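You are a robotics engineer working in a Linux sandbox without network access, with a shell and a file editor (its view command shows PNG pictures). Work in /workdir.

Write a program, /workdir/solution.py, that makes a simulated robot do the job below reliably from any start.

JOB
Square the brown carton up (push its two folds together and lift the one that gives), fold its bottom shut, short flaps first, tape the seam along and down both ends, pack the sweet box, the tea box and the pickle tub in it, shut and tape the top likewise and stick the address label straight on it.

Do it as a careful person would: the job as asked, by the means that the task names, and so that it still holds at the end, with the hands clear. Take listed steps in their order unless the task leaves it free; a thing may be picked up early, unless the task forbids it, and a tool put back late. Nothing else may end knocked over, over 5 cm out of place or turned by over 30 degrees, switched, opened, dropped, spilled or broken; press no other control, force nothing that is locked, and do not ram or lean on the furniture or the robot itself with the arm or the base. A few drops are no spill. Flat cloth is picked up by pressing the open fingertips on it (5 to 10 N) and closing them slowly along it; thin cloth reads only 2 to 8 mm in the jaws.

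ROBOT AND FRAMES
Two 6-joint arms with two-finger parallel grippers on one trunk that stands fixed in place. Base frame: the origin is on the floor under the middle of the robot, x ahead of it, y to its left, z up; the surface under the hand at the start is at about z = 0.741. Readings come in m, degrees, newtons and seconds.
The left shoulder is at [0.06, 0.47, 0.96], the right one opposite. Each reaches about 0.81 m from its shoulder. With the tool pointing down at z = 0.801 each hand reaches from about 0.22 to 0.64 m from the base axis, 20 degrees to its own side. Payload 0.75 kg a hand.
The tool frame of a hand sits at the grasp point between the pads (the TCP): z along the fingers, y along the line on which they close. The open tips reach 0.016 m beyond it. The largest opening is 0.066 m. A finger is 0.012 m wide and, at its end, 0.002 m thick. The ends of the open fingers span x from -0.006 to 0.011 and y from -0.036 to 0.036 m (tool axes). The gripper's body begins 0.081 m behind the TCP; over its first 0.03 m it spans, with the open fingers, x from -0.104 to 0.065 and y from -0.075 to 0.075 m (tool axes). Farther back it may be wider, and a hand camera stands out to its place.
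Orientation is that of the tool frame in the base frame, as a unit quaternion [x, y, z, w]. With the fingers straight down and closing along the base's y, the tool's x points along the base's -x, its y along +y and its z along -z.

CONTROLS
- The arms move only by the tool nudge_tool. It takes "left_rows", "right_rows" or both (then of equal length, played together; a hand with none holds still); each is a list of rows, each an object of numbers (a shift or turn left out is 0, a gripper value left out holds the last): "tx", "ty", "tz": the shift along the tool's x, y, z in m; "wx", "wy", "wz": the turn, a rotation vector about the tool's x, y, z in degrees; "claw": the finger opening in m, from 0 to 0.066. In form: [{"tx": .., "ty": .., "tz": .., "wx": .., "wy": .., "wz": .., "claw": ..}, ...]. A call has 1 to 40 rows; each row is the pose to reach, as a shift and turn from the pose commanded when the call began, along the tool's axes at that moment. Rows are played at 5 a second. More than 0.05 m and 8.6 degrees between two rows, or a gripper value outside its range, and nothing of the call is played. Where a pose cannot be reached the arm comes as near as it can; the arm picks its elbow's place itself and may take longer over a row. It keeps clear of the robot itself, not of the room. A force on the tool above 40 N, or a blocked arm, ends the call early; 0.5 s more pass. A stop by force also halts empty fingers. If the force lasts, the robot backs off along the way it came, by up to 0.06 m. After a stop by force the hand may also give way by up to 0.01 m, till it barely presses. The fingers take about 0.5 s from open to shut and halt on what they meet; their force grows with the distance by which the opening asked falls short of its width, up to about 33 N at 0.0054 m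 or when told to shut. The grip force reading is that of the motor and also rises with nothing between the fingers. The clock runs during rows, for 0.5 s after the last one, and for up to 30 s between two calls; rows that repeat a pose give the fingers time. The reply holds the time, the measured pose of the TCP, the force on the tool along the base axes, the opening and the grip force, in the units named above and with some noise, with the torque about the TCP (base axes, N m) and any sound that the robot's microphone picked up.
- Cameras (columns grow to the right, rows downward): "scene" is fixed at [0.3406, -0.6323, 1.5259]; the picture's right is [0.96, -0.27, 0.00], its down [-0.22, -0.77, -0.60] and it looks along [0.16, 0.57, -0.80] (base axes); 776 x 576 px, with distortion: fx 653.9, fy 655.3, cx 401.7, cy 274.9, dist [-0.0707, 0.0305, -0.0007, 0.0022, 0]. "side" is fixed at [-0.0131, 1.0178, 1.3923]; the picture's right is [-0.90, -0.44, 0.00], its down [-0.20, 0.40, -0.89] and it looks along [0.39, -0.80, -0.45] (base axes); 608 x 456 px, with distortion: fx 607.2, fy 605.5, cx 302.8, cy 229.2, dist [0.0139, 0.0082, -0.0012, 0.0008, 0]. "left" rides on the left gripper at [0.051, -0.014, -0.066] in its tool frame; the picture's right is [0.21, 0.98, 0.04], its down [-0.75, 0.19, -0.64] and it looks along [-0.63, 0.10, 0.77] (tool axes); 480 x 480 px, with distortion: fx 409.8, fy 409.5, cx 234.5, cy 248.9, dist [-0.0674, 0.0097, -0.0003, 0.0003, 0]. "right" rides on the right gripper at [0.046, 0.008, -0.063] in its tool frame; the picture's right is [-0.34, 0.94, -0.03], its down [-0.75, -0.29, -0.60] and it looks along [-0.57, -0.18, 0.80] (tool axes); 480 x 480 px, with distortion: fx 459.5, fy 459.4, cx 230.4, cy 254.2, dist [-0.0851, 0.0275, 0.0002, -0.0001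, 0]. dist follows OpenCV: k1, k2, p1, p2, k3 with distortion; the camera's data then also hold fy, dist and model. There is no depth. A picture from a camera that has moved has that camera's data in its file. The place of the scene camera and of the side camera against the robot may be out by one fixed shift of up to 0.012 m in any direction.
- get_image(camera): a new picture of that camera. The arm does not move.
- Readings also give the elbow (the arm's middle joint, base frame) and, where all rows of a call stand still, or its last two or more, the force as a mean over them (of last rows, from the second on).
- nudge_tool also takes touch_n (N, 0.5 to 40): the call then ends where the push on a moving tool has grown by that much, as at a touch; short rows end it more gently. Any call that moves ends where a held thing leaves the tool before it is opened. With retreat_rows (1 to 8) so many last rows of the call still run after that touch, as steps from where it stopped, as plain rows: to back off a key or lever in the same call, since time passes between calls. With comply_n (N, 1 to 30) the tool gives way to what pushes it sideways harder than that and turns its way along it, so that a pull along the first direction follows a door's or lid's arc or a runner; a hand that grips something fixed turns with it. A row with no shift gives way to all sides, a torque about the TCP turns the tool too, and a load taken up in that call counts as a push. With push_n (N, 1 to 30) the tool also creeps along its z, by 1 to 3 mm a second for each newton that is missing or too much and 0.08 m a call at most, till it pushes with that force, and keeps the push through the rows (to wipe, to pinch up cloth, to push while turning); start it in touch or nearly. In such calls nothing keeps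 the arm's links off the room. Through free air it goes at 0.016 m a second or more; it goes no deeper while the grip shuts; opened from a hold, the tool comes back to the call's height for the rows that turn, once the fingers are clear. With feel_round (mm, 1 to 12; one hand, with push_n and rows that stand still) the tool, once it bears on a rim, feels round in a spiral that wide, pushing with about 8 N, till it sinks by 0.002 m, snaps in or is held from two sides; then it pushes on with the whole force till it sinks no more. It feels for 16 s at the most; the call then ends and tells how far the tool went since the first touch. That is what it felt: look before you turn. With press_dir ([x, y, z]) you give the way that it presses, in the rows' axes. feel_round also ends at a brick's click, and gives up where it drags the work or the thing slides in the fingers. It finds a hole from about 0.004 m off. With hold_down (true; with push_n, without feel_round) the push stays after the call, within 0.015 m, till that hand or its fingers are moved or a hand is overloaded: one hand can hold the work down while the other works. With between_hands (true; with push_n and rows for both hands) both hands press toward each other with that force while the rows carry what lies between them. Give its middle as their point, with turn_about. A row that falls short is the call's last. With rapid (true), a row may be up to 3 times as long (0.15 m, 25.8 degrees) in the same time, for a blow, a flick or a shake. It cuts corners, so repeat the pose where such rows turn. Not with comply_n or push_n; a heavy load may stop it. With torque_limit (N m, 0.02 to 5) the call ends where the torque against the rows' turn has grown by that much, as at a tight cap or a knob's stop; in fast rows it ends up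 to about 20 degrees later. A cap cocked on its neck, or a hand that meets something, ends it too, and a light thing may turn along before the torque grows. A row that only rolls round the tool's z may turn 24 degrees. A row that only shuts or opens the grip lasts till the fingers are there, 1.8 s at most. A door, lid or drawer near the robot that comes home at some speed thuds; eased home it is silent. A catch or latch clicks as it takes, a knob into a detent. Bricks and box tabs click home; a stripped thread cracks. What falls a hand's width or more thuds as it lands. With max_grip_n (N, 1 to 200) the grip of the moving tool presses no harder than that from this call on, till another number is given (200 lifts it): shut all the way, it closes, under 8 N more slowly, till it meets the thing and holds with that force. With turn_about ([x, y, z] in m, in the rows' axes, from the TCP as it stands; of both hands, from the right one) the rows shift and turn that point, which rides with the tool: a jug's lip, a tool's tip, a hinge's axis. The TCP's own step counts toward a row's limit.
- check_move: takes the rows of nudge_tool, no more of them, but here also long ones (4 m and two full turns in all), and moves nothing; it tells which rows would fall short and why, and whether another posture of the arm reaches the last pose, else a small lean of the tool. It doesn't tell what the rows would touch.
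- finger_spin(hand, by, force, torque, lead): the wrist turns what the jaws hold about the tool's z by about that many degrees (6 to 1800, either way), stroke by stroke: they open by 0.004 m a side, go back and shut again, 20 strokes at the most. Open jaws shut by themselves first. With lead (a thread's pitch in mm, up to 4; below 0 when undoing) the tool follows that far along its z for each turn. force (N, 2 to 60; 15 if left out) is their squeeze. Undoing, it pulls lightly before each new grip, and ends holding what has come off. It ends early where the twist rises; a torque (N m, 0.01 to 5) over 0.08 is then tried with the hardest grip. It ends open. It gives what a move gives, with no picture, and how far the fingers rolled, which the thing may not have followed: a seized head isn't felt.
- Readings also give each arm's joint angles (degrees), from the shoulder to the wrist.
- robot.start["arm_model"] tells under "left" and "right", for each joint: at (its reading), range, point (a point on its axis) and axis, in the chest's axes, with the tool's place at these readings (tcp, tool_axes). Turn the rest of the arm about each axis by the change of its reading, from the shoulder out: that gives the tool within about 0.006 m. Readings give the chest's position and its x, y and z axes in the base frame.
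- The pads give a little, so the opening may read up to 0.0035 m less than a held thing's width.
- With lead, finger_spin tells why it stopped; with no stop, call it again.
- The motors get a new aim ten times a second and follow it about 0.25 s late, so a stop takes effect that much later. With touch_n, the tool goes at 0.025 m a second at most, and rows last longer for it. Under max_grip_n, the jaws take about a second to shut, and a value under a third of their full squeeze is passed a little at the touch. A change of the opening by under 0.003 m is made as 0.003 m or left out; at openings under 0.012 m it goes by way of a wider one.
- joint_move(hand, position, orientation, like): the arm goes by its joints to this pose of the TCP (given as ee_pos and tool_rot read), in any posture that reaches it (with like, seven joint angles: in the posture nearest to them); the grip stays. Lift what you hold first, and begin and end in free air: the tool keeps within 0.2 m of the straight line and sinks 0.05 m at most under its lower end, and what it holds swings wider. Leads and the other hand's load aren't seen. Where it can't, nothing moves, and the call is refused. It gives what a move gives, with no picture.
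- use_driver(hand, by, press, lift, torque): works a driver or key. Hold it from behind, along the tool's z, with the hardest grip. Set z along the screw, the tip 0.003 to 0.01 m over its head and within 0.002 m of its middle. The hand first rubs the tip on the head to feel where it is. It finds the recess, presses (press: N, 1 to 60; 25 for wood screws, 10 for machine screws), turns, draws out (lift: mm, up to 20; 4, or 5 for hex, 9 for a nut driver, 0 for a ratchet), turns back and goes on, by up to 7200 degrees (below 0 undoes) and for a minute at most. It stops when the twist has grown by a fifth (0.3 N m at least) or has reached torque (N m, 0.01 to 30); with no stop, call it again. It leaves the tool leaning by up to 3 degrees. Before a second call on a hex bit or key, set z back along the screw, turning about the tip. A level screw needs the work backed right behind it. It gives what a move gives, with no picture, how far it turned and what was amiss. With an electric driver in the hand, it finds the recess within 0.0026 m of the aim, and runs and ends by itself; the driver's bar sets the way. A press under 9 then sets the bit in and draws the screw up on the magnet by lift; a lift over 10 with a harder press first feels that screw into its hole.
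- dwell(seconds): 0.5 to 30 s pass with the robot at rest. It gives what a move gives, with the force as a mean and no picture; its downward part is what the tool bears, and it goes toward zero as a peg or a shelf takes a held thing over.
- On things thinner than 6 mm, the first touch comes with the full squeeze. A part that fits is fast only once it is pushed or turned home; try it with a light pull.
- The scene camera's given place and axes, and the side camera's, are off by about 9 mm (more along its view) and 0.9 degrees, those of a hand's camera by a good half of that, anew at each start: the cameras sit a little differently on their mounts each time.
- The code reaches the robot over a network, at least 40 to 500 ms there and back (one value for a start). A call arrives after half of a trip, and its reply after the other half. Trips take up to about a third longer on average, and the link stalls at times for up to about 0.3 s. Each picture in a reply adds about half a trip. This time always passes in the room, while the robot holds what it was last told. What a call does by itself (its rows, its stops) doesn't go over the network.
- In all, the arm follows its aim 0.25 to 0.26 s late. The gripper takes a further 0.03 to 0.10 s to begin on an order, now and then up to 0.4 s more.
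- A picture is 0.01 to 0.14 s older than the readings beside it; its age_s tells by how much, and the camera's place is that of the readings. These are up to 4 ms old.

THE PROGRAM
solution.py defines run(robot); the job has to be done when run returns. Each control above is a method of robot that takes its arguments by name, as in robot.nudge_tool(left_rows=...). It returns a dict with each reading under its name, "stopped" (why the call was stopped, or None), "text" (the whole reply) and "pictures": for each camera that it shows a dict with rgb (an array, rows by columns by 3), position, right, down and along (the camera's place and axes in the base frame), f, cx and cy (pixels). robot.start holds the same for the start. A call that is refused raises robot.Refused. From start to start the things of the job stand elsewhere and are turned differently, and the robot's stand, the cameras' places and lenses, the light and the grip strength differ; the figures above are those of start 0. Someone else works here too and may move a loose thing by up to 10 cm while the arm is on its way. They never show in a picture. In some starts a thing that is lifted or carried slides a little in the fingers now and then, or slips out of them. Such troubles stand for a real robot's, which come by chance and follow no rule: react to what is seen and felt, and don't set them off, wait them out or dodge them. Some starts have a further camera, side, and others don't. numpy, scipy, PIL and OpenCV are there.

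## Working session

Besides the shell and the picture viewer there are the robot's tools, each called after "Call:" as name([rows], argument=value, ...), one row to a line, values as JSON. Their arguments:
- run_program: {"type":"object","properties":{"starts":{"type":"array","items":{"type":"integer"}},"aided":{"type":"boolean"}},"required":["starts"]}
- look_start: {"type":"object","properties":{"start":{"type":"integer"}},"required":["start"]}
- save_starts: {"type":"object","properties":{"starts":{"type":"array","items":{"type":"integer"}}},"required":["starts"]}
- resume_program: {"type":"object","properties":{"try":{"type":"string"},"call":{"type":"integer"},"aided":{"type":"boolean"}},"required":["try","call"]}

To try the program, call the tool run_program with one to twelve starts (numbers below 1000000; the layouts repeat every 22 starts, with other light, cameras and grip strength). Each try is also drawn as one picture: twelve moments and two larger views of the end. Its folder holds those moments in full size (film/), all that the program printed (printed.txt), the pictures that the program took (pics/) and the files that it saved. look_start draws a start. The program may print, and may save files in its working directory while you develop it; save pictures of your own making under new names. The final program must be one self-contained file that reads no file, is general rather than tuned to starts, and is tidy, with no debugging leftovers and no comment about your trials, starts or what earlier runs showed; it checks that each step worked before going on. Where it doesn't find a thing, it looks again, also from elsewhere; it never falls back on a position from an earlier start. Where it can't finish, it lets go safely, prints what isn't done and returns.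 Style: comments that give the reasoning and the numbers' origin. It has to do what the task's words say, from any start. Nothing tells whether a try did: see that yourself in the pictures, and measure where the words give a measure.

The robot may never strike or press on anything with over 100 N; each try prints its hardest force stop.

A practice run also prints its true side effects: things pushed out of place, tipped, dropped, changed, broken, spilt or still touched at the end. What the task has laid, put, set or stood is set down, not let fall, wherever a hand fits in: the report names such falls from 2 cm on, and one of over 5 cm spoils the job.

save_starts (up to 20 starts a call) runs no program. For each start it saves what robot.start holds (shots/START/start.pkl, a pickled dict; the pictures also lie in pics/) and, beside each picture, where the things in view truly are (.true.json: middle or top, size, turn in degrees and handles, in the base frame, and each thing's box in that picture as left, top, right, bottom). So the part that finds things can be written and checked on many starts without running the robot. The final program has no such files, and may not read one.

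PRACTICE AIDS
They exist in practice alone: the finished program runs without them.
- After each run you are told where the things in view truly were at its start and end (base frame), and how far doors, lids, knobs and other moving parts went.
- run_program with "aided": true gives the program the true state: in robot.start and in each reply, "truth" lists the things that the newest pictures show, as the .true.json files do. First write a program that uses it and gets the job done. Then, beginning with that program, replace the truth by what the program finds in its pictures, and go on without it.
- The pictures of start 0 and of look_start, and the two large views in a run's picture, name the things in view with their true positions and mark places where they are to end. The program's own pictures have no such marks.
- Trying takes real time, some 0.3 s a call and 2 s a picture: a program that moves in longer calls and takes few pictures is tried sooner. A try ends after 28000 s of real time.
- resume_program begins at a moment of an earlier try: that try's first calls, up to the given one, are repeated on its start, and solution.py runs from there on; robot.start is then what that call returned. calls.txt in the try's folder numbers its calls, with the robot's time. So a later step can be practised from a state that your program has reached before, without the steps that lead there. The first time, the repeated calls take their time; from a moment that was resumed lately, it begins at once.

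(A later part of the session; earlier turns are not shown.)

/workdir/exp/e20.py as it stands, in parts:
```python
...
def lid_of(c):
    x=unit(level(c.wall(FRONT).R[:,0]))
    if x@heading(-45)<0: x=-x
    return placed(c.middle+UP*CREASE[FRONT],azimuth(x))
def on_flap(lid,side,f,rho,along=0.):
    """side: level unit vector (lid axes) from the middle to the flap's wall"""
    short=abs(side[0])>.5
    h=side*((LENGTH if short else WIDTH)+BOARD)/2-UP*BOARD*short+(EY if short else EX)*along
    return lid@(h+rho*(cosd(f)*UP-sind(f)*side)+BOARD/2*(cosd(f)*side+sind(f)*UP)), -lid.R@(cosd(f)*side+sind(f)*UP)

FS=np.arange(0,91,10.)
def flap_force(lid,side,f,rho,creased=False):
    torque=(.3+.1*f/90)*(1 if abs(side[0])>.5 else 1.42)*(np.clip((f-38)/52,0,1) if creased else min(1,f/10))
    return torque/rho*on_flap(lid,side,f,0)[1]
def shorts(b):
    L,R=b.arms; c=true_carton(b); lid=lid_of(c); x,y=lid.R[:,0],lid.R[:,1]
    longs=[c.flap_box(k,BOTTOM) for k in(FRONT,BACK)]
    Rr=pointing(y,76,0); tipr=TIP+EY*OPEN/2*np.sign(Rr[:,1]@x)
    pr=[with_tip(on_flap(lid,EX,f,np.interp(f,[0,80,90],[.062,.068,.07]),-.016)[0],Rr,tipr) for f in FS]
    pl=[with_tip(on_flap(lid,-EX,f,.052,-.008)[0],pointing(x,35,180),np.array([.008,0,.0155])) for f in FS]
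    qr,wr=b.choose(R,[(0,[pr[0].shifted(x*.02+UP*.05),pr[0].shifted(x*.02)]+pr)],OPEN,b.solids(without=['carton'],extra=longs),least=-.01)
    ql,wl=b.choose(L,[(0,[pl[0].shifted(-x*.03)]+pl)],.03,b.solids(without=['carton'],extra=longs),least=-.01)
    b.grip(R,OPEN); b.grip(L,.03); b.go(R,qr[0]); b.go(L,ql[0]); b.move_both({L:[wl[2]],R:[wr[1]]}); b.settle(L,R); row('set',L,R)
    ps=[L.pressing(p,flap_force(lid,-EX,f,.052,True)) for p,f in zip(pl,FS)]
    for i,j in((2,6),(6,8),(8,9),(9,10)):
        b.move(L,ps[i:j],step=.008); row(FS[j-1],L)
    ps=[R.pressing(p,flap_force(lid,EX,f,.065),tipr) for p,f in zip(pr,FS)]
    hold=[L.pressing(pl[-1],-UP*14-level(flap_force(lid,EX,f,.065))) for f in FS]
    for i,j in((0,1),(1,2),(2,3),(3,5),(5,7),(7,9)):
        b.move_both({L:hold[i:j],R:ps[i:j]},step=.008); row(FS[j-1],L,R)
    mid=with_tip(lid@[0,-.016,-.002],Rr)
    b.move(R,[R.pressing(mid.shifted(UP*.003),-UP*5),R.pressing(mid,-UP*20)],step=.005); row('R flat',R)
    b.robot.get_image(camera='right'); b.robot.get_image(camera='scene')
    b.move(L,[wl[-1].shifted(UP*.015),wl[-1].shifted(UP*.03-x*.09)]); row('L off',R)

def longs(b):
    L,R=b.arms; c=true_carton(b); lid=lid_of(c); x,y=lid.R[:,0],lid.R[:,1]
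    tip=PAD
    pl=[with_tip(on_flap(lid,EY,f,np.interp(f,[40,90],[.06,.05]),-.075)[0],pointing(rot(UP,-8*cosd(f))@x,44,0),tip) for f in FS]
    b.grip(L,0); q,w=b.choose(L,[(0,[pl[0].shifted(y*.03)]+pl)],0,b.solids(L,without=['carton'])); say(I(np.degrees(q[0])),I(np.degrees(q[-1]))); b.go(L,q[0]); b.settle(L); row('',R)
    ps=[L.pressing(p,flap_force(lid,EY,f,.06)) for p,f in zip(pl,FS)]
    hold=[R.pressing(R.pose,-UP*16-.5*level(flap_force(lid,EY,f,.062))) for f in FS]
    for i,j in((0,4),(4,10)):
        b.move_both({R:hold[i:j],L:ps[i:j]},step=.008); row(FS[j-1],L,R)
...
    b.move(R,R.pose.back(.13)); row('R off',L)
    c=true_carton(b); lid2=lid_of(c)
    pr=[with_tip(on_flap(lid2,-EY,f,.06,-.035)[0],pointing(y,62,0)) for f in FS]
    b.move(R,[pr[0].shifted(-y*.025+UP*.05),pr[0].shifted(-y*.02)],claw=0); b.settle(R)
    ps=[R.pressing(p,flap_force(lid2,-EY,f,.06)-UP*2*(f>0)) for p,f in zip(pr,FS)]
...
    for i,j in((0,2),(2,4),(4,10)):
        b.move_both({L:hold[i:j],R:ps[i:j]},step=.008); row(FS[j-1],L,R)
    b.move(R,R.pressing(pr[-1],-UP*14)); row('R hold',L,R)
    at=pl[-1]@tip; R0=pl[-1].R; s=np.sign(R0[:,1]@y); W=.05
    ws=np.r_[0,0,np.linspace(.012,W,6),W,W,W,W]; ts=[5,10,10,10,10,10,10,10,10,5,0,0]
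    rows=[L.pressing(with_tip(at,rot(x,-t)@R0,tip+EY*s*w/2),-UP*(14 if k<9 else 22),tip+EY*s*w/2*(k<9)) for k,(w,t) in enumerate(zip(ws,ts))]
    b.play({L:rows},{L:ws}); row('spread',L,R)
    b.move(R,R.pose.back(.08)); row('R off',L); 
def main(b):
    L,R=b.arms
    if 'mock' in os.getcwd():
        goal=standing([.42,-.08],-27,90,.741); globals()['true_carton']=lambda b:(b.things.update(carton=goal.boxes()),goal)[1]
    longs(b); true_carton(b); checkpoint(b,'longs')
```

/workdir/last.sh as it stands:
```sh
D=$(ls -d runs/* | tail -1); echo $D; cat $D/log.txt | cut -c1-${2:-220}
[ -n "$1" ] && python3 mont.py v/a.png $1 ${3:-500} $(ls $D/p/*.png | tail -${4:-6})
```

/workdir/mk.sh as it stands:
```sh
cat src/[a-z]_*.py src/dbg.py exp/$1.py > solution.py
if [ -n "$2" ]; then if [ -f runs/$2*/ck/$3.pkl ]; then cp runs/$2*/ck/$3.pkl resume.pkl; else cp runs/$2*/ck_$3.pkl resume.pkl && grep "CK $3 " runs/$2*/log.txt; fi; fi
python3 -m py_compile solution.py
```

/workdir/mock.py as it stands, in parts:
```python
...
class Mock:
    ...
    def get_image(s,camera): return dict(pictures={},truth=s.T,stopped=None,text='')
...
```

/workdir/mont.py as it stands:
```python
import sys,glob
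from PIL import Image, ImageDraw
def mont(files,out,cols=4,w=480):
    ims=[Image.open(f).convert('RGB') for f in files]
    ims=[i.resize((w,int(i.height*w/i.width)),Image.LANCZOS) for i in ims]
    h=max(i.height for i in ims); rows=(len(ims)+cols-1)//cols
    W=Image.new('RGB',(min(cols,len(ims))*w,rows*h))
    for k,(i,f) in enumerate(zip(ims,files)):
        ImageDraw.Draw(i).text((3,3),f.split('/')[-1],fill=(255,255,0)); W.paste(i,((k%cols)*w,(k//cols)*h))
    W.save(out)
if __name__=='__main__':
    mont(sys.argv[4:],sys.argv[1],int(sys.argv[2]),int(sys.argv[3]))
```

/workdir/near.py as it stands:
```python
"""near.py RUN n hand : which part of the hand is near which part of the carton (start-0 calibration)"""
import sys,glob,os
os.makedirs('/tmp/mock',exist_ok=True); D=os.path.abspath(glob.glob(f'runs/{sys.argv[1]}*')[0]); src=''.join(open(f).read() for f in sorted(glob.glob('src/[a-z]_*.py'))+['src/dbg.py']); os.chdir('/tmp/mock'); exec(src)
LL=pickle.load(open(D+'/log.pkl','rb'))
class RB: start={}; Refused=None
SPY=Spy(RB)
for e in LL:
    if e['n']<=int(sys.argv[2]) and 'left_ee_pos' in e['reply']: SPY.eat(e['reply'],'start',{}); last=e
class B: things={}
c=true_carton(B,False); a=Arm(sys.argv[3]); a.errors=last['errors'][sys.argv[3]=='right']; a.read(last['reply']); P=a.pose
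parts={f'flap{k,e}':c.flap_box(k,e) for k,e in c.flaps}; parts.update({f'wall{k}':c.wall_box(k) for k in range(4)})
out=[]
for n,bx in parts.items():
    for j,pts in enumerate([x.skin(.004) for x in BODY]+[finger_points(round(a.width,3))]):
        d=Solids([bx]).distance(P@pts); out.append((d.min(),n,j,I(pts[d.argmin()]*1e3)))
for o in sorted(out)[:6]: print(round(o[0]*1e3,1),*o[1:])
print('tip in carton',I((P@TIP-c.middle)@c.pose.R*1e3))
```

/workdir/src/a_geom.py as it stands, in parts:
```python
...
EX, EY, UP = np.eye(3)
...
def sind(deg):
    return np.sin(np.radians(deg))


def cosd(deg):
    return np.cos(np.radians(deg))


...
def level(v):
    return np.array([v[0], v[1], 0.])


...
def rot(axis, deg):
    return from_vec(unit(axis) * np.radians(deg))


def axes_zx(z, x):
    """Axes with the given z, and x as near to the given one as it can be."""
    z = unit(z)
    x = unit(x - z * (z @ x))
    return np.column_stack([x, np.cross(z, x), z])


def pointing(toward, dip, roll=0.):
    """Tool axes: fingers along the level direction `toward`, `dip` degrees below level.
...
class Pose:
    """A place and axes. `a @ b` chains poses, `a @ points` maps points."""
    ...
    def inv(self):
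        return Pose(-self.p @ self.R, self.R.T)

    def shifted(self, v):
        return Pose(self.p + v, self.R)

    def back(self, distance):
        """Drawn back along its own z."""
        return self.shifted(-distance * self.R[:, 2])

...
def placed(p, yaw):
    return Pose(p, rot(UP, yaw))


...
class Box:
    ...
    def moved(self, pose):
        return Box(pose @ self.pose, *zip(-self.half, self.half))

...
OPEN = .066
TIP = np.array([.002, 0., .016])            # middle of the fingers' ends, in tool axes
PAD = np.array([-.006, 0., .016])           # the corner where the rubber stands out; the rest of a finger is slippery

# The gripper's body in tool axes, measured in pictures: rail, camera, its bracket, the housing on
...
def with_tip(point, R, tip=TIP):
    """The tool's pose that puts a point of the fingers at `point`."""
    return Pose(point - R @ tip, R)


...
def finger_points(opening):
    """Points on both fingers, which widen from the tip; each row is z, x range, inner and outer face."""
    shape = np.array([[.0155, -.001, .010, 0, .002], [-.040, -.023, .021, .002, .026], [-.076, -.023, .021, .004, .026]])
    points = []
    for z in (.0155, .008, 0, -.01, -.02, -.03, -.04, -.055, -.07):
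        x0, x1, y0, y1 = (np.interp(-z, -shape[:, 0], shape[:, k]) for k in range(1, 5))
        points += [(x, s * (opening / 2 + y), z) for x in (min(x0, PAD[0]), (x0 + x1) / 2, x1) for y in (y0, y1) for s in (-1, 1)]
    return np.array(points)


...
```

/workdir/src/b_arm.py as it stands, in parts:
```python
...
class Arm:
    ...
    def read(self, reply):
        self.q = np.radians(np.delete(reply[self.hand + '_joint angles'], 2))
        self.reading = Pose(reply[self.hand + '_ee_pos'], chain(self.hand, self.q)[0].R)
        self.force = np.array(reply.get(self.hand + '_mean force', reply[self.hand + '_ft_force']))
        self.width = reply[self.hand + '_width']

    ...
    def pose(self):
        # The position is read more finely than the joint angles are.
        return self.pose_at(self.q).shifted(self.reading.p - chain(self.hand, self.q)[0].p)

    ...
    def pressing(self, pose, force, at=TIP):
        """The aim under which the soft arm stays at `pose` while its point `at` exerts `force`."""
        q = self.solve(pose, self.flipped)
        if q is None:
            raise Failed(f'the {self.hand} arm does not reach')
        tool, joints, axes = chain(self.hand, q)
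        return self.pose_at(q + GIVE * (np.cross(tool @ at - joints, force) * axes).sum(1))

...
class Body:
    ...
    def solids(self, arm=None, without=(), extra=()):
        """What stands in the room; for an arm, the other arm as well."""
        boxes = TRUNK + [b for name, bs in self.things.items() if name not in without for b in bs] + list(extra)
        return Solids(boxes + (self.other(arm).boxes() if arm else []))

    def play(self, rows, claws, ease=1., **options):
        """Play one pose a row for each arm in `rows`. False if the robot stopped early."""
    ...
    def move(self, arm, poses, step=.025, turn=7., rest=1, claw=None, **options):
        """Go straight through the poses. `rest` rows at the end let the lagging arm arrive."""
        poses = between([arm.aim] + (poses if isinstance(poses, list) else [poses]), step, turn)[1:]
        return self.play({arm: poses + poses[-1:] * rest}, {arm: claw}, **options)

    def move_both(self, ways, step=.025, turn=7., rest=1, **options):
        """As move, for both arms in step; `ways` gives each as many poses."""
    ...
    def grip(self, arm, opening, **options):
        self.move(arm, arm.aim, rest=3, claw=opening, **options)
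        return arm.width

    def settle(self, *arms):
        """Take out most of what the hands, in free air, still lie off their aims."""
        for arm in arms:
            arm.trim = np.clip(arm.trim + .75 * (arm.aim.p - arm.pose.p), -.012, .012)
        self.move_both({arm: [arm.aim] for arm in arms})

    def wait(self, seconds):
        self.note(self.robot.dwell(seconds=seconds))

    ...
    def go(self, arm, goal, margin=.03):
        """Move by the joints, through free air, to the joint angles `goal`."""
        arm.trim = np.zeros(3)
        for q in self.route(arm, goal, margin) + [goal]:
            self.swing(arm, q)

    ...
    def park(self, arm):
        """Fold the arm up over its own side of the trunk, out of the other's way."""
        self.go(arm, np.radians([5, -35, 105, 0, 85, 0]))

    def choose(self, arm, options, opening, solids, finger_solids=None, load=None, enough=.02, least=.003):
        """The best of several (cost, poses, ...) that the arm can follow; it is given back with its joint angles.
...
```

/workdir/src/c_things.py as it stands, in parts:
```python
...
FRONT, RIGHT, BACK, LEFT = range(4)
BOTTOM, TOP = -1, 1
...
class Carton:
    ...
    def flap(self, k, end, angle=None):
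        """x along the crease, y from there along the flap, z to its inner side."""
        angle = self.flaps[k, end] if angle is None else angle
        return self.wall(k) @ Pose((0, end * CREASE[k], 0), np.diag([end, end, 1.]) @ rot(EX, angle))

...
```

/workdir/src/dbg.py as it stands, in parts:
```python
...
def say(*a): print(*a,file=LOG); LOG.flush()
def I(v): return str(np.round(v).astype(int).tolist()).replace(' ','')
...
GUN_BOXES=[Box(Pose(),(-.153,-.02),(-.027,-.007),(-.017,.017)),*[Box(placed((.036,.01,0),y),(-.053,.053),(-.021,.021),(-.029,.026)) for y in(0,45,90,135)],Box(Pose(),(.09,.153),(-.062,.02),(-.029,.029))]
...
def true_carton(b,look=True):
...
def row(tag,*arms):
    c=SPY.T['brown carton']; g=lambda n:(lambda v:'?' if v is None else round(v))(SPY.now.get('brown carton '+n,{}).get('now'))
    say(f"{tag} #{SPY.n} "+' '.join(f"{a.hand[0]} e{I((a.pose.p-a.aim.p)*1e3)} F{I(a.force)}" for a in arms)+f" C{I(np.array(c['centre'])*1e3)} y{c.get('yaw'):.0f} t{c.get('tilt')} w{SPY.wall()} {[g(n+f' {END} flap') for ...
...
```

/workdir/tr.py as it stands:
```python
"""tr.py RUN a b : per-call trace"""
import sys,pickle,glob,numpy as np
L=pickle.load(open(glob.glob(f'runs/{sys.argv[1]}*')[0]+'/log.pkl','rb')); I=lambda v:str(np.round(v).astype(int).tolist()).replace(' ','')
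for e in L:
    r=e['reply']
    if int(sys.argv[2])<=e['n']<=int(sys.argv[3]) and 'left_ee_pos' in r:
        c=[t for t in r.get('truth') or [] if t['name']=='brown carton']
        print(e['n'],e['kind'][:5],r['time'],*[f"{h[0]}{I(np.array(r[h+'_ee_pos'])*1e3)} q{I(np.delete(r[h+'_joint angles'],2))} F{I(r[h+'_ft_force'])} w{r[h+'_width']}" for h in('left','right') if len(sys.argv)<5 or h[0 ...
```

Call:
resume_program(try="023_start0", call=105, aided=true)

```text
start 0: the program ran to its end; ended at 255 s after 19 calls; force stops 0; side effects: parcel left bottom is still touched; parcel back bottom is still touched; parcel front bottom is still touched; picture: runs/029_start0/film.png
truly, at the start (base frame, m): brown carton middle [0.477, -0.1, 0.743], turned -93.0 degrees; sweet box middle [0.367, 0.255, 0.76], turned -28.0 degrees; brown carton inside top [0.432, -0.098, 0.82], turned -93.0 degrees; tea box middle [0.37, 0.083, 0.762], turned 177.0 degrees; pickle tub middle [0.48, 0.294, 0.761], turned -135.0 degrees; address label middle [0.605, 0.148, 0.816], turned -93.0 degrees; brown carton left bottom flap middle [0.394, -0.066, 0.75], turned to 0.0 degrees (shut 90.0, open 0.0); brown carton front bottom flap middle [0.388, -0.096, 0.743], turned to 0.0 degrees (shut 90.0, open 0.0); brown carton back bottom flap middle [0.38, -0.245, 0.752], turned to 0.0 degrees (shut 90.0, open 0.0); brown carton left wall middle [0.478, -0.07, 0.75], turned to 2.0 degrees (shut 90.0, open 0.0); brown carton right bottom flap middle [0.383, -0.276, 0.746], turned to -0.0 degrees (shut 90.0, open 0.0); brown carton back wall middle [0.469, -0.25, 0.752], turned to 178.0 degrees (shut 90.0, open 0.0); brown carton right wall middle [0.467, -0.28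, 0.746], turned to 2.0 degrees (shut 90.0, open 0.0); brown carton left top flap middle [0.563, -0.075, 0.75], turned to 0.0 degrees (shut 90.0, open 0.0); brown carton front top flap middle [0.566, -0.105, 0.743], turned to 0.0 degrees (shut 90.0, open 0.0); brown carton back top flap middle [0.558, -0.255, 0.752], turned to 0.0 degrees (shut 90.0, open 0.0)
truly, at the end (base frame, m): brown carton middle [0.394, -0.1, 0.868], turned -22.0 degrees; sweet box middle [0.367, 0.255, 0.76], turned -28.0 degrees; brown carton inside top [0.423, -0.029, 0.912], turned -22.0 degrees; tea box middle [0.371, 0.126, 0.762], turned 172.0 degrees; pickle tub middle [0.48, 0.294, 0.761], turned -135.0 degrees; address label middle [0.605, 0.148, 0.816], turned -93.0 degrees; brown carton left bottom flap middle [0.36, -0.005, 0.902], turned to 109.6 degrees (shut 90.0, open 0.0); brown carton front bottom flap middle [0.392, -0.105, 0.956], turned to -7.7 degrees (shut 90.0, open 0.0); brown carton left wall middle [0.328, 0.011, 0.868], turned to 87.4 degrees (shut 90.0, open 0.0); brown carton back bottom flap middle [0.448, 0.015, 0.945], turned to 44.9 degrees (shut 90.0, open 0.0); brown carton back wall middle [0.459, 0.039, 0.868], turned to 92.6 degrees (shut 90.0, open 0.0); brown carton right bottom flap middle [0.49, -0.055, 0.915], turned to 88.6 degrees (shut 90.0, open 0.0); brown carton left top flap middle [0.327, 0.011, 0.783], turned to -1.3 degrees (shut 90.0, open 0.0); brown carton front top flap middle [0.395, -0.097, 0.779], turned to 4.4 degrees (shut 90.0, open 0.0); brown carton right wall middle [0.525, -0.071, 0.868], turned to 87.4 degrees (shut 90.0, open 0.0); brown carton back top flap middle [0.46, 0.042, 0.779], turned to -3.5 degrees (shut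 90.0, open 0.0)
truly, parts that move: brown carton left bottom flap turns from 90 (shut) to 0 (open) degrees: 0 at the start, 0 to 112.9 on the way, 109.6 at the end; brown carton front bottom flap turns from 90 (shut) to 0 (open) degrees: 0 at the start, -7.7 to 4.6 on the way, -7.7 at the end; brown carton back bottom flap turns from 90 (shut) to 0 (open) degrees: 0 at the start, -5.9 to 90.6 on the way, 44.9 at the end; brown carton left wall turns from 90 (shut) to 0 (open) degrees: 2 at the start, 2 to 91.9 on the way, 87.4 at the end; brown carton right bottom flap turns from 90 (shut) to 0 (open) degrees: -0 at the start, -0 to 107.4 on the way, 88.6 at the end; brown carton back wall turns from 90 (shut) to 0 (open) degrees: 178 at the start, 88.1 to 178 on the way, 92.6 at the end; brown carton right wall turns from 90 (shut) to 0 (open) degrees: 2 at the start, 2 to 91.9 on the way, 87.4 at the end; brown carton left top flap turns from 90 (shut) to 0 (open) degrees: 0 at the start, -1.3 to 0 on the way, -1.3 at the end
```

```bash
cd /workdir && sh last.sh
```

```text
runs/029_start0
[55,13,98,151,-27,41] [67,26,89,130,-36,74]
 #110 r e[9,-1,19] F[0,-2,16] C[388,-153,868] y-30 t90 w90.1 [100,106,-1,-6]
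30.0 #111 l e[15,8,4] F[-1,10,2] r e[7,1,24] F[-1,-3,21] C[385,-160,868] y-30 t90 w91.8 [99,107,4,33]
90.0 #112 l e[5,-5,20] F[-1,3,12] r e[6,5,25] F[0,2,23] C[385,-159,868] y-30 t90 w91.8 [99,107,4,91]
L hold #113 l e[5,-8,31] F[0,-1,16] C[385,-159,868] y-30 t90 w91.8 [99,107,4,91]
R off #114 l e[5,-8,31] F[-1,0,17] C[385,-159,868] y-30 t90 w91.9 [90,90,0,90]
10.0 #118 l e[5,-8,29] F[-1,3,16] r e[1,-3,-1] F[-5,-6,-1] C[390,-150,868] y-30 t90 w91.9 [90,90,5,90]
30.0 #119 l e[-1,-4,7] F[1,-1,4] r e[1,-2,-1] F[-3,-5,-1] C[370,-112,868] y-30 t90 w87.4 [112,89,2,53]
90.0 #120 l e[-4,-4,5] F[-2,2,4] r e[4,3,15] F[-3,-3,14] C[391,-87,868] y-22 t90 w87.5 [113,89,-2,52]
R hold #121 l e[-4,-4,5] F[-2,2,5] r e[6,5,20] F[-2,-4,17] C[391,-87,868] y-22 t90 w87.5 [113,89,-3,52]
spread #122 l e[12,-4,30] F[-2,11,17] r e[0,-3,-1] F[-2,-4,3] C[394,-99,868] y-22 t90 w87.4 [110,89,-8,45]
R off #123 l e[11,-5,30] F[-2,7,17] C[394,-100,868] y-22 t90 w87.4 [110,89,-8,45]
== CK longs #124 t=255.0
real 54
```

```bash
cd /workdir && cat >> near.py <<'E'
n=-P.R[2]; top=(c.flap(BACK,BOTTOM)@[0,.05,-.002])[2]
print('n',n.round(2),'support',round((P.p[2]-top)*1e3,1),'shell',round(max(n@[x,0,15.5] for x in(-1,10)),1),'pad',round(max(n@[x,0,16] for x in(-6,6)),1))
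E
for a in "029 114 left" "027 114 left" "027 121 right" "027 127 right" "027 133 right"; do python3 near.py $a | tail -2; done; python3 near.py 029 114 left | head -5; python3 tr.py 029 117 119 l
```

```text
tip in carton [-66,-56,34]
n [-0.72  0.01  0.7 ] support 13.1 shell 11.5 pad 15.4
tip in carton [-51,-58,43]
n [ 0.77 -0.01  0.64] support 17.2 shell 17.6 pad 14.9
tip in carton [42,-52,19]
n [-0.14 -0.01  0.99] support 15.2 shell 15.5 pad 16.7
tip in carton [42,-53,17]
n [-0.34  0.    0.94] support 14.8 shell 14.9 pad 17.1
tip in carton [43,-53,15]
n [-0.34  0.    0.94] support 14.8 shell 14.9 pad 17.1
-1.9 flap(2, -1) 7 [-6,2,16]
1.7 flap(3, -1) 7 [-6,2,16]
21.1 wall3 7 [-11,13,-10]
29.9 wall2 7 [-15,-17,-20]
40.8 flap(0, -1) 0 [17,76,-76]
117 nudge 242.1 l[366,-24,934] q[67,27,88,130,-36,74] F[0,-1,16] w0.0 [385,-159,868] 
118 nudge 244.2 l[348,-36,934] q[69,27,88,130,-35,74] F[-1,3,16] w0.0 [390,-150,868] 
119 nudge 245.9 l[343,-32,911] q[69,29,89,131,-35,74] F[1,-1,4] w0.0 [370,-112,868] 
```

```bash
cd /workdir && python3 - <<'E'
s=open('exp/e20.py').read()
s=s[:s.index("def shorts")]+'''
def main(b):
    L,R=b.arms; lid=lid_of(b.c); x,y=lid.R[:,0],lid.R[:,1]; b.park(R)
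    def rub(A,tag):
        p0=A.pose.p; a0=A.aim
        b.move(A,a0.shifted(x*.015),rest=0); row(f'{tag} {I((A.pose.p-p0)@lid.R*1e3)}',A); b.move(A,a0,rest=0)
    for dip,w in((52,0),(60,0),(68,0),(76,0),(44,.02)):
        p=with_tip(lid@[-.075,.03,.002],pointing(x,dip,0)); b.move(L,L.pressing(p,-UP*12),claw=w); rub(L,f'L{dip} {w}')
'''
open('exp/e21.py','w').write(s)
E
sh mk.sh e21 029 114 && python3 mock.py r | grep -v ' C\['
```

```text
real 0
```

Call:
resume_program(try="029_start0", call=114, aided=true)

```text
start 0: the program ran to its end; ended at 258 s after 16 calls; force stops 0; side effects: parcel back bottom is still touched; picture: runs/030_start0/film.png
truly, at the start (base frame, m): brown carton middle [0.477, -0.1, 0.743], turned -93.0 degrees; sweet box middle [0.367, 0.255, 0.76], turned -28.0 degrees; brown carton inside top [0.432, -0.098, 0.82], turned -93.0 degrees; tea box middle [0.37, 0.083, 0.762], turned 177.0 degrees; pickle tub middle [0.48, 0.294, 0.761], turned -135.0 degrees; address label middle [0.605, 0.148, 0.816], turned -93.0 degrees; brown carton left bottom flap middle [0.394, -0.066, 0.75], turned to 0.0 degrees (shut 90.0, open 0.0); brown carton front bottom flap middle [0.388, -0.096, 0.743], turned to 0.0 degrees (shut 90.0, open 0.0); brown carton back bottom flap middle [0.38, -0.245, 0.752], turned to 0.0 degrees (shut 90.0, open 0.0); brown carton left wall middle [0.478, -0.07, 0.75], turned to 2.0 degrees (shut 90.0, open 0.0); brown carton right bottom flap middle [0.383, -0.276, 0.746], turned to -0.0 degrees (shut 90.0, open 0.0); brown carton back wall middle [0.469, -0.25, 0.752], turned to 178.0 degrees (shut 90.0, open 0.0); brown carton right wall middle [0.467, -0.28, 0.746], turned to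 2.0 degrees (shut 90.0, open 0.0); brown carton left top flap middle [0.563, -0.075, 0.75], turned to 0.0 degrees (shut 90.0, open 0.0); brown carton front top flap middle [0.566, -0.105, 0.743], turned to 0.0 degrees (shut 90.0, open 0.0); brown carton back top flap middle [0.558, -0.255, 0.752], turned to 0.0 degrees (shut 90.0, open 0.0)
truly, at the end (base frame, m): brown carton middle [0.391, -0.154, 0.868], turned -31.0 degrees; sweet box middle [0.367, 0.255, 0.76], turned -28.0 degrees; brown carton inside top [0.43, -0.088, 0.912], turned -31.0 degrees; tea box middle [0.37, 0.086, 0.762], turned 179.0 degrees; pickle tub middle [0.48, 0.294, 0.761], turned -135.0 degrees; address label middle [0.605, 0.148, 0.816], turned -93.0 degrees; brown carton left bottom flap middle [0.371, -0.05, 0.914], turned to 90.0 degrees (shut 90.0, open 0.0); brown carton left wall middle [0.337, -0.032, 0.867], turned to 91.6 degrees (shut 90.0, open 0.0); brown carton back bottom flap middle [0.447, -0.053, 0.918], turned to 90.3 degrees (shut 90.0, open 0.0); brown carton back wall middle [0.466, -0.02, 0.867], turned to 88.4 degrees (shut 90.0, open 0.0); brown carton front bottom flap middle [0.391, -0.154, 0.957], turned to -0.5 degrees (shut 90.0, open 0.0); brown carton left top flap middle [0.336, -0.031, 0.783], turned to -1.3 degrees (shut 90.0, open 0.0); brown carton right bottom flap middle [0.487, -0.124, 0.914], turned to 90.0 degrees (shut 90.0, open 0.0); brown carton back top flap middle [0.464, -0.025, 0.779], turned to 8.0 degrees (shut 90.0, open 0.0); brown carton front top flap middle [0.391, -0.154, 0.779], turned to 1.1 degrees (shut 90.0, open 0.0); brown carton right wall middle [0.52, -0.143, 0.868], turned to 91.6 degrees (shut 90.0, open 0.0)
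truly, parts that move: brown carton left bottom flap turns from 90 (shut) to 0 (open) degrees: 0 at the start, 0 to 99.6 on the way, 90 at the end; brown carton front bottom flap turns from 90 (shut) to 0 (open) degrees: 0 at the start, -1 to 3.8 on the way, -0.5 at the end; brown carton back bottom flap turns from 90 (shut) to 0 (open) degrees: 0 at the start, -5.9 to 90.6 on the way, 90.3 at the end; brown carton left wall turns from 90 (shut) to 0 (open) degrees: 2 at the start, 2 to 91.9 on the way, 91.6 at the end; brown carton right bottom flap turns from 90 (shut) to 0 (open) degrees: -0 at the start, -0 to 107.4 on the way, 90 at the end; brown carton back wall turns from 90 (shut) to 0 (open) degrees: 178 at the start, 88.1 to 178 on the way, 88.4 at the end; brown carton right wall turns from 90 (shut) to 0 (open) degrees: 2 at the start, 2 to 91.9 on the way, 91.6 at the end; brown carton left top flap turns from 90 (shut) to 0 (open) degrees: 0 at the start, -1.3 to 0 on the way, -1.3 at the end
```

```bash
cd /workdir && sh last.sh
```

```text
runs/030_start0
L52 0 [7,-6,0] #117 l e[-1,-10,31] F[-7,8,16] C[389,-163,868] y-30 t90 w91.7 [90,90,0,90]
L60 0 [8,-2,-1] #120 l e[1,-7,30] F[-7,8,17] C[390,-161,868] y-30 t90 w91.6 [90,90,0,90]
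L68 0 [9,-2,-1] #123 l e[1,-7,29] F[-7,8,16] C[391,-161,868] y-30 t90 w91.6 [90,90,0,90]
L76 0 [9,-2,-1] #126 l e[2,-5,28] F[-5,7,14] C[391,-160,868] y-30 t90 w91.6 [90,90,0,90]
L44 0.02 [15,0,-2] #129 l e[4,-8,31] F[-2,3,14] C[391,-153,868] y-31 t90 w91.6 [90,90,0,90]
real 23
```

```bash
cd /workdir
python3 - <<'E'
s=open('src/a_geom.py').read()
s=s.replace("TIP = np.array([.002, 0., .016])            # middle of the fingers' ends, in tool axes\nPAD = np.array([-.006, 0., .016])           # the corner where the rubber stands out; the rest of a finger is slippery\n","TIP = np.array([.0045, 0., .0155])          # middle of the fingers' ends, in tool axes\n")
s=s.replace("for x in (min(x0, PAD[0]), (x0 + x1) / 2, x1)","for x in (x0, (x0 + x1) / 2, x1)")
open('src/a_geom.py','w').write(s)
s=open('exp/e20.py').read()
s=s[:s.index('def longs')]+'''
def corner(roll): return np.array([.010 if roll else -.001,0,.0155])
def longs(b):
    L,R=b.arms; c=true_carton(b); lid=lid_of(c); x,y=lid.R[:,0],lid.R[:,1]
    opts=[]
    for roll in(180,0):
      for dip in(58,):
        pl=[with_tip(on_flap(lid,EY,f,np.interp(f,[40,90],[.06,.052]),-.075)[0],pointing(rot(UP,-20*cosd(f))@x,dip-12*cosd(f),roll),corner(roll)) for f in FS]
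        opts.append((.01*(roll==0),[pl[0].shifted(y*.025)]+pl,roll))
    b.grip(L,0); q,w,roll=b.choose(L,opts,0,b.solids(L,without=['carton'])); say(roll,I(np.degrees(q[0])),I(np.degrees(q[-1]))); b.go(L,q[0]); pl=w[1:]; tip=corner(roll)
    ps=[L.pressing(p,flap_force(lid,EY,f,.06)) for p,f in zip(pl,FS)]
    hold=[R.pressing(R.pose,-UP*14-.7*level(flap_force(lid,EY,f,.062))) for f in FS]
    b.move_both({R:hold,L:ps},step=.008); row('far',L,R)
    b.move(L,L.pressing(pl[-1],-UP*14)); row('L hold',L)
    b.move(R,R.pose.back(.13)); b.grip(R,0)
    c=true_carton(b); lid2=lid_of(c); opts=[]
    for xx in(-.04,-.02,0):
      for dip in(62,55,48):
        for roll in(0,180):
            pr=[with_tip(on_flap(lid2,-EY,f,.06,xx)[0],pointing(y,dip-10*cosd(f),roll)) for f in FS]
            opts.append((xx*.2-dip*.0001,[pr[0].shifted(-y*.025)]+pr,(xx,dip,roll)))
    q,w,o=b.choose(R,opts,0,b.solids(R,without=['carton'])); say(o); b.go(R,q[0]); pr=w[1:]
    ps=[R.pressing(p,flap_force(lid2,-EY,f,.06)) for p,f in zip(pr,FS)]
    hold=[L.pressing(pl[-1],-UP*14-.8*level(flap_force(lid,-EY,f,.062))) for f in FS]
    for i,j in((0,2),(2,4),(4,10)):
        b.move_both({L:hold[i:j],R:ps[i:j]},step=.008); row(FS[j-1],L,R)
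    b.move(R,R.pressing(pr[-1],-UP*14)); row('R hold',L,R)
    at=pl[-1]@tip; R0=pl[-1].R; s=np.sign(R0[:,1]@y); W=.048
    ws=np.r_[0,0,np.linspace(.012,W,6),W,W,W,W]; ts=[5,10,10,10,10,10,10,10,10,5,0,0]
    rows=[L.pressing(with_tip(at,rot(x,-t)@R0,tip+EY*s*w/2),-UP*(14 if k<9 else 22),tip+EY*s*w/2*(k<9)) for k,(w,t) in enumerate(zip(ws,ts))]
    b.play({L:rows},{L:ws}); row('spread',L,R)
    b.move(R,R.pose.back(.08)); row('R off',L)
'''+s[s.index('def main'):]
open('exp/e20.py','w').write(s)
E
sh mk.sh e20 023 shorts && python3 mock.py r | grep -v ' C\['
```

```text
== CK shorts #105 t=219.2
180 [53,11,99,-11,26,16] [65,30,75,-26,51,53]
(-0.04, 48, 0)
== CK longs #122 t=42.4
real 1
```

Call:
resume_program(try="023_start0", call=105, aided=true)

```text
start 0: the program ran to its end; ended at 254 s after 19 calls; force stops 0; side effects: parcel back bottom is still touched; parcel front bottom is still touched; picture: runs/031_start0/film.png
truly, at the start (base frame, m): brown carton middle [0.477, -0.1, 0.743], turned -93.0 degrees; sweet box middle [0.367, 0.255, 0.76], turned -28.0 degrees; brown carton inside top [0.432, -0.098, 0.82], turned -93.0 degrees; tea box middle [0.37, 0.083, 0.762], turned 177.0 degrees; pickle tub middle [0.48, 0.294, 0.761], turned -135.0 degrees; address label middle [0.605, 0.148, 0.816], turned -93.0 degrees; brown carton left bottom flap middle [0.394, -0.066, 0.75], turned to 0.0 degrees (shut 90.0, open 0.0); brown carton front bottom flap middle [0.388, -0.096, 0.743], turned to 0.0 degrees (shut 90.0, open 0.0); brown carton back bottom flap middle [0.38, -0.245, 0.752], turned to 0.0 degrees (shut 90.0, open 0.0); brown carton left wall middle [0.478, -0.07, 0.75], turned to 2.0 degrees (shut 90.0, open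 0.0); brown carton right bottom flap middle [0.383, -0.276, 0.746], turned to -0.0 degrees (shut 90.0, open 0.0); brown carton back wall middle [0.469, -0.25, 0.752], turned to 178.0 degrees (shut 90.0, open 0.0); brown carton right wall middle [0.467, -0.28, 0.746], turned to 2.0 degrees (shut 90.0, open 0.0); brown carton left top flap middle [0.563, -0.075, 0.75], turned to 0.0 degrees (shut 90.0, open 0.0); brown carton front top flap middle [0.566, -0.105, 0.743], turned to 0.0 degrees (shut 90.0, open 0.0); brown carton back top flap middle [0.558, -0.255, 0.752], turned to 0.0 degrees (shut 90.0, open 0.0)
truly, at the end (base frame, m): brown carton middle [0.386, -0.158, 0.868], turned -30.0 degrees; sweet box middle [0.367, 0.255, 0.76], turned -28.0 degrees; brown carton inside top [0.423, -0.091, 0.912], turned -30.0 degrees; tea box middle [0.37, 0.086, 0.762], turned 179.0 degrees; pickle tub middle [0.48, 0.294, 0.761], turned -135.0 degrees; address label middle [0.605, 0.148, 0.816], turned -93.0 degrees; brown carton left bottom flap middle [0.363, -0.056, 0.914], turned to 90.0 degrees (shut 90.0, open 0.0); brown carton left wall middle [0.329, -0.038, 0.868], turned to 91.1 degrees (shut 90.0, open 0.0); brown carton front bottom flap middle [0.404, -0.125, 0.918], turned to 90.3 degrees (shut 90.0, open 0.0); brown carton back bottom flap middle [0.44, -0.056, 0.918], turned to 90.3 degrees (shut 90.0, open 0.0); brown carton back wall middle [0.459, -0.023, 0.868], turned to 88.9 degrees (shut 90.0, open 0.0); brown carton right bottom flap middle [0.481, -0.125, 0.914], turned to 90.0 degrees (shut 90.0, open 0.0); brown carton left top flap middle [0.328, -0.037, 0.783], turned to -1.3 degrees (shut 90.0, open 0.0); brown carton front top flap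 middle [0.387, -0.156, 0.779], turned to 4.1 degrees (shut 90.0, open 0.0); brown carton back top flap middle [0.459, -0.022, 0.779], turned to -1.4 degrees (shut 90.0, open 0.0); brown carton right wall middle [0.515, -0.143, 0.868], turned to 91.1 degrees (shut 90.0, open 0.0)
truly, parts that move: brown carton left bottom flap turns from 90 (shut) to 0 (open) degrees: 0 at the start, 0 to 99.6 on the way, 90 at the end; brown carton front bottom flap turns from 90 (shut) to 0 (open) degrees: 0 at the start, -1 to 90.4 on the way, 90.3 at the end; brown carton back bottom flap turns from 90 (shut) to 0 (open) degrees: 0 at the start, -5.9 to 90.7 on the way, 90.3 at the end; brown carton left wall turns from 90 (shut) to 0 (open) degrees: 2 at the start, 2 to 91.3 on the way, 91.1 at the end; brown carton right bottom flap turns from 90 (shut) to 0 (open) degrees: -0 at the start, -0 to 106.4 on the way, 90 at the end; brown carton back wall turns from 90 (shut) to 0 (open) degrees: 178 at the start, 88.7 to 178 on the way, 88.9 at the end; brown carton right wall turns from 90 (shut) to 0 (open) degrees: 2 at the start, 2 to 91.3 on the way, 91.1 at the end; brown carton left top flap turns from 90 (shut) to 0 (open) degrees: 0 at the start, -1.3 to 0 on the way, -1.3 at the end
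```

```bash
cd /workdir && sh last.sh
```

```text
runs/031_start0
180 [52,13,96,-4,27,7] [64,31,74,-24,50,48]
far #110 l e[-3,-8,23] F[-5,7,14] r e[7,6,23] F[3,2,21] C[387,-155,868] y-30 t90 w91.3 [99,106,1,91]
L hold #111 l e[-1,-10,33] F[-3,1,17] C[387,-155,868] y-30 t90 w91.2 [99,106,1,91]
(-0.02, 48, 0)
10.0 #118 l e[15,0,33] F[1,7,17] r e[1,-4,0] F[-6,-7,0] C[386,-157,868] y-30 t90 w91.2 [90,90,10,90]
30.0 #119 l e[15,0,32] F[-1,7,18] r e[3,-4,2] F[-5,-8,1] C[387,-156,868] y-30 t90 w91.2 [90,90,28,90]
90.0 #120 l e[1,-8,33] F[-6,7,21] r e[7,4,22] F[-6,-7,16] C[389,-153,868] y-30 t90 w91.1 [90,90,90,90]
R hold #121 l e[1,-8,33] F[-5,6,22] r e[9,6,30] F[-4,-6,20] C[389,-153,868] y-30 t90 w91.1 [90,90,90,90]
spread #122 l e[5,-11,54] F[-8,17,26] r e[10,7,30] F[-2,-5,19] C[389,-152,868] y-30 t90 w91.1 [90,90,90,90]
R off #123 l e[1,-17,54] F[-4,4,26] C[386,-158,868] y-30 t90 w91.1 [90,90,90,90]
== CK longs #124 t=253.9
real 49
```

```bash
cd /workdir
python3 - <<'E'
s=open('exp/e20.py').read()
s=s[:s.index("def shorts")]+'''
ROLLER=np.array([.140,-.049,0]); GRIP=Pose([-.045,-.017,0],np.diag([1.,-1,-1]))
def gun_at(lid,x,z,e):
    s=-lid.R[:,0]; gx=-(s*cosd(e)+UP*sind(e)); R=axes_zx(-np.cross(s,UP),gx)
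    return Pose(lid@[x,0,z]-R@ROLLER,R)
def gun_state(b,lid):
    t=SPY.now.get('red tape gun'); R=b.right
    if t: return f"gun in hand {I((R.pose@GRIP.inv()).inv()@t['centre']*1e3)} roller {I(lid.inv()@(R.pose@GRIP.inv()@ROLLER)*1e3)}"
    return f"roller {I(lid.inv()@(R.pose@GRIP.inv()@ROLLER)*1e3)}"
'''
open('exp/base.py','w').write(s)
open('exp/e22.py','w').write(s+'''
def main(b):
    L,R=b.arms; c=true_carton(b); lid=lid_of(c); x,y=lid.R[:,0],lid.R[:,1]
    g=placed((.468,-.494,.770),21)@GRIP
    q,w=b.choose(R,[(0,[g.back(.07),g])],.045,b.solids(R)); b.grip(R,.045); b.go(R,q[0]); b.move(R,g); b.settle(R); b.grip(R,0); row(f'grip {R.width}',R); say(SPY.now.get('red tape gun'))
    R.holding=True; del b.things['gun']; b.move(R,g.back(.08),rest=3); row('lift '+gun_state(b,lid),R); R.load=[k.moved(GRIP.inv()) for k in GUN_BOXES]
    way=[gun_at(lid,.109+.012+.025,-.04,120),gun_at(lid,.121,0,110),gun_at(lid,.109,.014,80),gun_at(lid,-.109,.014,50),gun_at(lid,-.121,-.07,20),gun_at(lid,-.121,-.07,70)]
    q,w=b.choose(R,[(0,[p@GRIP for p in way])],R.width,b.solids(),least=-.1); say(I(np.degrees(q[0])),I(np.degrees(q[-1])))
    b.go(R,q[0],margin=.02); b.wait(.5); row('at wall '+gun_state(b,lid),R); say(SPY.now.get('red tape gun')); b.settle(R); b.settle(R); row(gun_state(b,lid),R)
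    b.robot.get_image(camera='scene'); b.robot.get_image(camera='side')
    for xx in(.121,.116,.110):
        b.move(R,gun_at(lid,xx,-.04,120)@GRIP,step=.006); row(gun_state(b,lid),R)
    b.move(R,gun_at(lid,.112,-.01,115)@GRIP,step=.006); row(gun_state(b,lid),R)
    b.robot.get_image(camera='scene'); say([n for n in SPY.now if 'carton' not in n])
''')
E
sh mk.sh e22 031 123 && python3 mock.py r | grep -v ' C\['
```

```text
model err 0.0021445195991913746
{'name': 'red tape gun', 'centre': [0.468, -0.494, 0.77], 'size': [0.307, 0.125, 0.058], 'yaw': 21.0, 'tilt': 0, 'foot_top_z': [0.741, 0.799], 'handles': [[0.387, -0.544, 0.77]]}
[8,38,78,-69,-57,83] [64,8,129,8,-46,-29]
{'name': 'red tape gun', 'centre': [0.468, -0.494, 0.77], 'size': [0.307, 0.125, 0.058], 'yaw': 21.0, 'tilt': 0, 'foot_top_z': [0.741, 0.799], 'handles': [[0.387, -0.544, 0.77]]}
['sweet box', 'tea box', 'pickle tub', 'address label', 'red tape gun', 'label feeder']
real 1
```

Call:
resume_program(try="031_start0", call=123, aided=true)

```text
start 0: the program ran to its end; ended at 285 s after 26 calls; force stops 0; side effects: parcel back bottom is still touched; parcel front bottom is still touched; parcel gun is still touched; picture: runs/032_start0/film.png
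truly, at the start (base frame, m): brown carton middle [0.477, -0.1, 0.743], turned -93.0 degrees; sweet box middle [0.367, 0.255, 0.76], turned -28.0 degrees; brown carton inside top [0.432, -0.098, 0.82], turned -93.0 degrees; tea box middle [0.37, 0.083, 0.762], turned 177.0 degrees; pickle tub middle [0.48, 0.294, 0.761], turned -135.0 degrees; address label middle [0.605, 0.148, 0.816], turned -93.0 degrees; brown carton left bottom flap middle [0.394, -0.066, 0.75], turned to 0.0 degrees (shut 90.0, open 0.0); brown carton front bottom flap middle [0.388, -0.096, 0.743], turned to 0.0 degrees (shut 90.0, open 0.0); brown carton back bottom flap middle [0.38, -0.245, 0.752], turned to 0.0 degrees (shut 90.0, open 0.0); brown carton left wall middle [0.478, -0.07, 0.75], turned to 2.0 degrees (shut 90.0, open 0.0); brown carton right bottom flap middle [0.383, -0.276, 0.746], turned to -0.0 degrees (shut 90.0, open 0.0); brown carton back wall middle [0.469, -0.25, 0.752], turned to 178.0 degrees (shut 90.0, open 0.0); brown carton right wall middle [0.467, -0.28, 0.746], turned to 2.0 degrees (shut 90.0, open 0.0); brown carton left top flap middle [0.563, -0.075, 0.75], turned to 0.0 degrees (shut 90.0, open 0.0); brown carton front top flap middle [0.566, -0.105, 0.743], turned to 0.0 degrees (shut 90.0, open 0.0); brown carton back top flap middle [0.558, -0.255, 0.752], turned to 0.0 degrees (shut 90.0, open 0.0)
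truly, at the end (base frame, m): brown carton middle [0.386, -0.158, 0.868], turned -30.0 degrees; sweet box middle [0.367, 0.255, 0.76], turned -28.0 degrees; brown carton inside top [0.424, -0.092, 0.912], turned -30.0 degrees; tea box middle [0.37, 0.086, 0.762], turned 179.0 degrees; pickle tub middle [0.48, 0.294, 0.761], turned -135.0 degrees; address label middle [0.605, 0.148, 0.816], turned -93.0 degrees; brown carton left bottom flap middle [0.363, -0.056, 0.914], turned to 90.0 degrees (shut 90.0, open 0.0); brown carton left wall middle [0.329, -0.038, 0.868], turned to 91.0 degrees (shut 90.0, open 0.0); red tape gun middle [0.621, -0.174, 1.01], turned 94.0 degrees; brown carton back bottom flap middle [0.44, -0.056, 0.918], turned to 90.3 degrees (shut 90.0, open 0.0); brown carton front bottom flap middle [0.405, -0.125, 0.918], turned to 90.3 degrees (shut 90.0, open 0.0); brown carton back wall middle [0.459, -0.023, 0.868], turned to 89.0 degrees (shut 90.0, open 0.0); brown carton right bottom flap middle [0.482, -0.125, 0.914], turned to 90.0 degrees (shut 90.0, open 0.0); brown carton left top flap middle [0.329, -0.038, 0.783], turned to -1.3 degrees (shut 90.0, open 0.0); brown carton front top flap middle [0.387, -0.156, 0.779], turned to 4.0 degrees (shut 90.0, open 0.0); brown carton back top flap middle [0.459, -0.022, 0.779], turned to -1.3 degrees (shut 90.0, open 0.0)
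truly, parts that move: brown carton left bottom flap turns from 90 (shut) to 0 (open) degrees: 0 at the start, 0 to 99.6 on the way, 90 at the end; brown carton front bottom flap turns from 90 (shut) to 0 (open) degrees: 0 at the start, -1 to 90.4 on the way, 90.3 at the end; brown carton back bottom flap turns from 90 (shut) to 0 (open) degrees: 0 at the start, -5.9 to 90.7 on the way, 90.3 at the end; brown carton left wall turns from 90 (shut) to 0 (open) degrees: 2 at the start, 2 to 91.3 on the way, 91 at the end; brown carton right bottom flap turns from 90 (shut) to 0 (open) degrees: -0 at the start, -0 to 106.4 on the way, 90 at the end; brown carton back wall turns from 90 (shut) to 0 (open) degrees: 178 at the start, 88.7 to 178 on the way, 89 at the end; brown carton right wall turns from 90 (shut) to 0 (open) degrees: 2 at the start, 2 to 91.3 on the way, 91.1 at the end; brown carton left top flap turns from 90 (shut) to 0 (open) degrees: 0 at the start, -1.3 to 0 on the way, -1.3 at the end
```

```bash
cd /workdir && sh last.sh 3 260 600 3
```

```text
runs/032_start0
grip 0.0217 #129 r e[-1,-1,-1] F[1,-1,4] C[386,-158,868] y-30 t90 w91.1 [90,90,90,90]
{'name': 'red tape gun', 'centre': [0.468, -0.494, 0.77], 'size': [0.307, 0.125, 0.058], 'yaw': 22.0, 'tilt': 0, 'foot_top_z': [0.741, 0.799], 'handles': [[0.387, -0.545, 0.77]]}
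lift gun in hand [2,0,-4] roller [359,-256,-78] #130 r e[-8,-1,-5] F[0,0,-8] C[386,-158,868] y-30 t90 w91.1 [90,90,90,90]
[8,38,78,-68,-57,83] [65,8,129,9,-46,-29]
REFUSED joint_move it found no way there; nothing moved
REFUSED joint_move it found no way there; nothing moved
REFUSED joint_move it found no way there; nothing moved
at wall gun in hand [-2,-3,-28] roller [144,-4,-49] #137 r e[-1,0,-10] F[-8,-1,-2] C[386,-158,868] y-30 t90 w91.0 [90,90,90,90]
{'name': 'red tape gun', 'centre': [0.657, -0.193, 0.968], 'size': [0.307, 0.125, 0.058], 'yaw': 98.0, 'tilt': 118, 'foot_top_z': [0.812, 1.124], 'handles': [[0.653, -0.25, 1.044]]}
gun in hand [-3,-4,-28] roller [144,-4,-42] #139 r e[1,0,-4] F[4,0,-9] C[386,-158,868] y-30 t90 w91.0 [90,90,90,90]
gun in hand [-2,-4,-28] roller [122,-4,-42] #142 r e[2,-2,-4] F[10,1,-6] C[386,-158,868] y-30 t90 w91.0 [90,90,90,90]
gun in hand [-2,-3,-27] roller [116,-5,-43] #143 r e[2,-2,-4] F[10,2,-8] C[386,-158,868] y-30 t90 w91.0 [90,90,90,90]
gun in hand [-2,-3,-28] roller [110,-4,-42] #144 r e[1,-1,-3] F[9,1,-7] C[386,-158,868] y-30 t90 w91.0 [90,90,90,90]
gun in hand [-1,-4,-27] roller [112,-4,-15] #145 r e[1,-2,-6] F[6,0,-8] C[386,-158,868] y-30 t90 w91.0 [90,90,90,90]
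['sweet box', 'tea box', 'pickle tub', 'address label', 'red tape gun']
real 46
```

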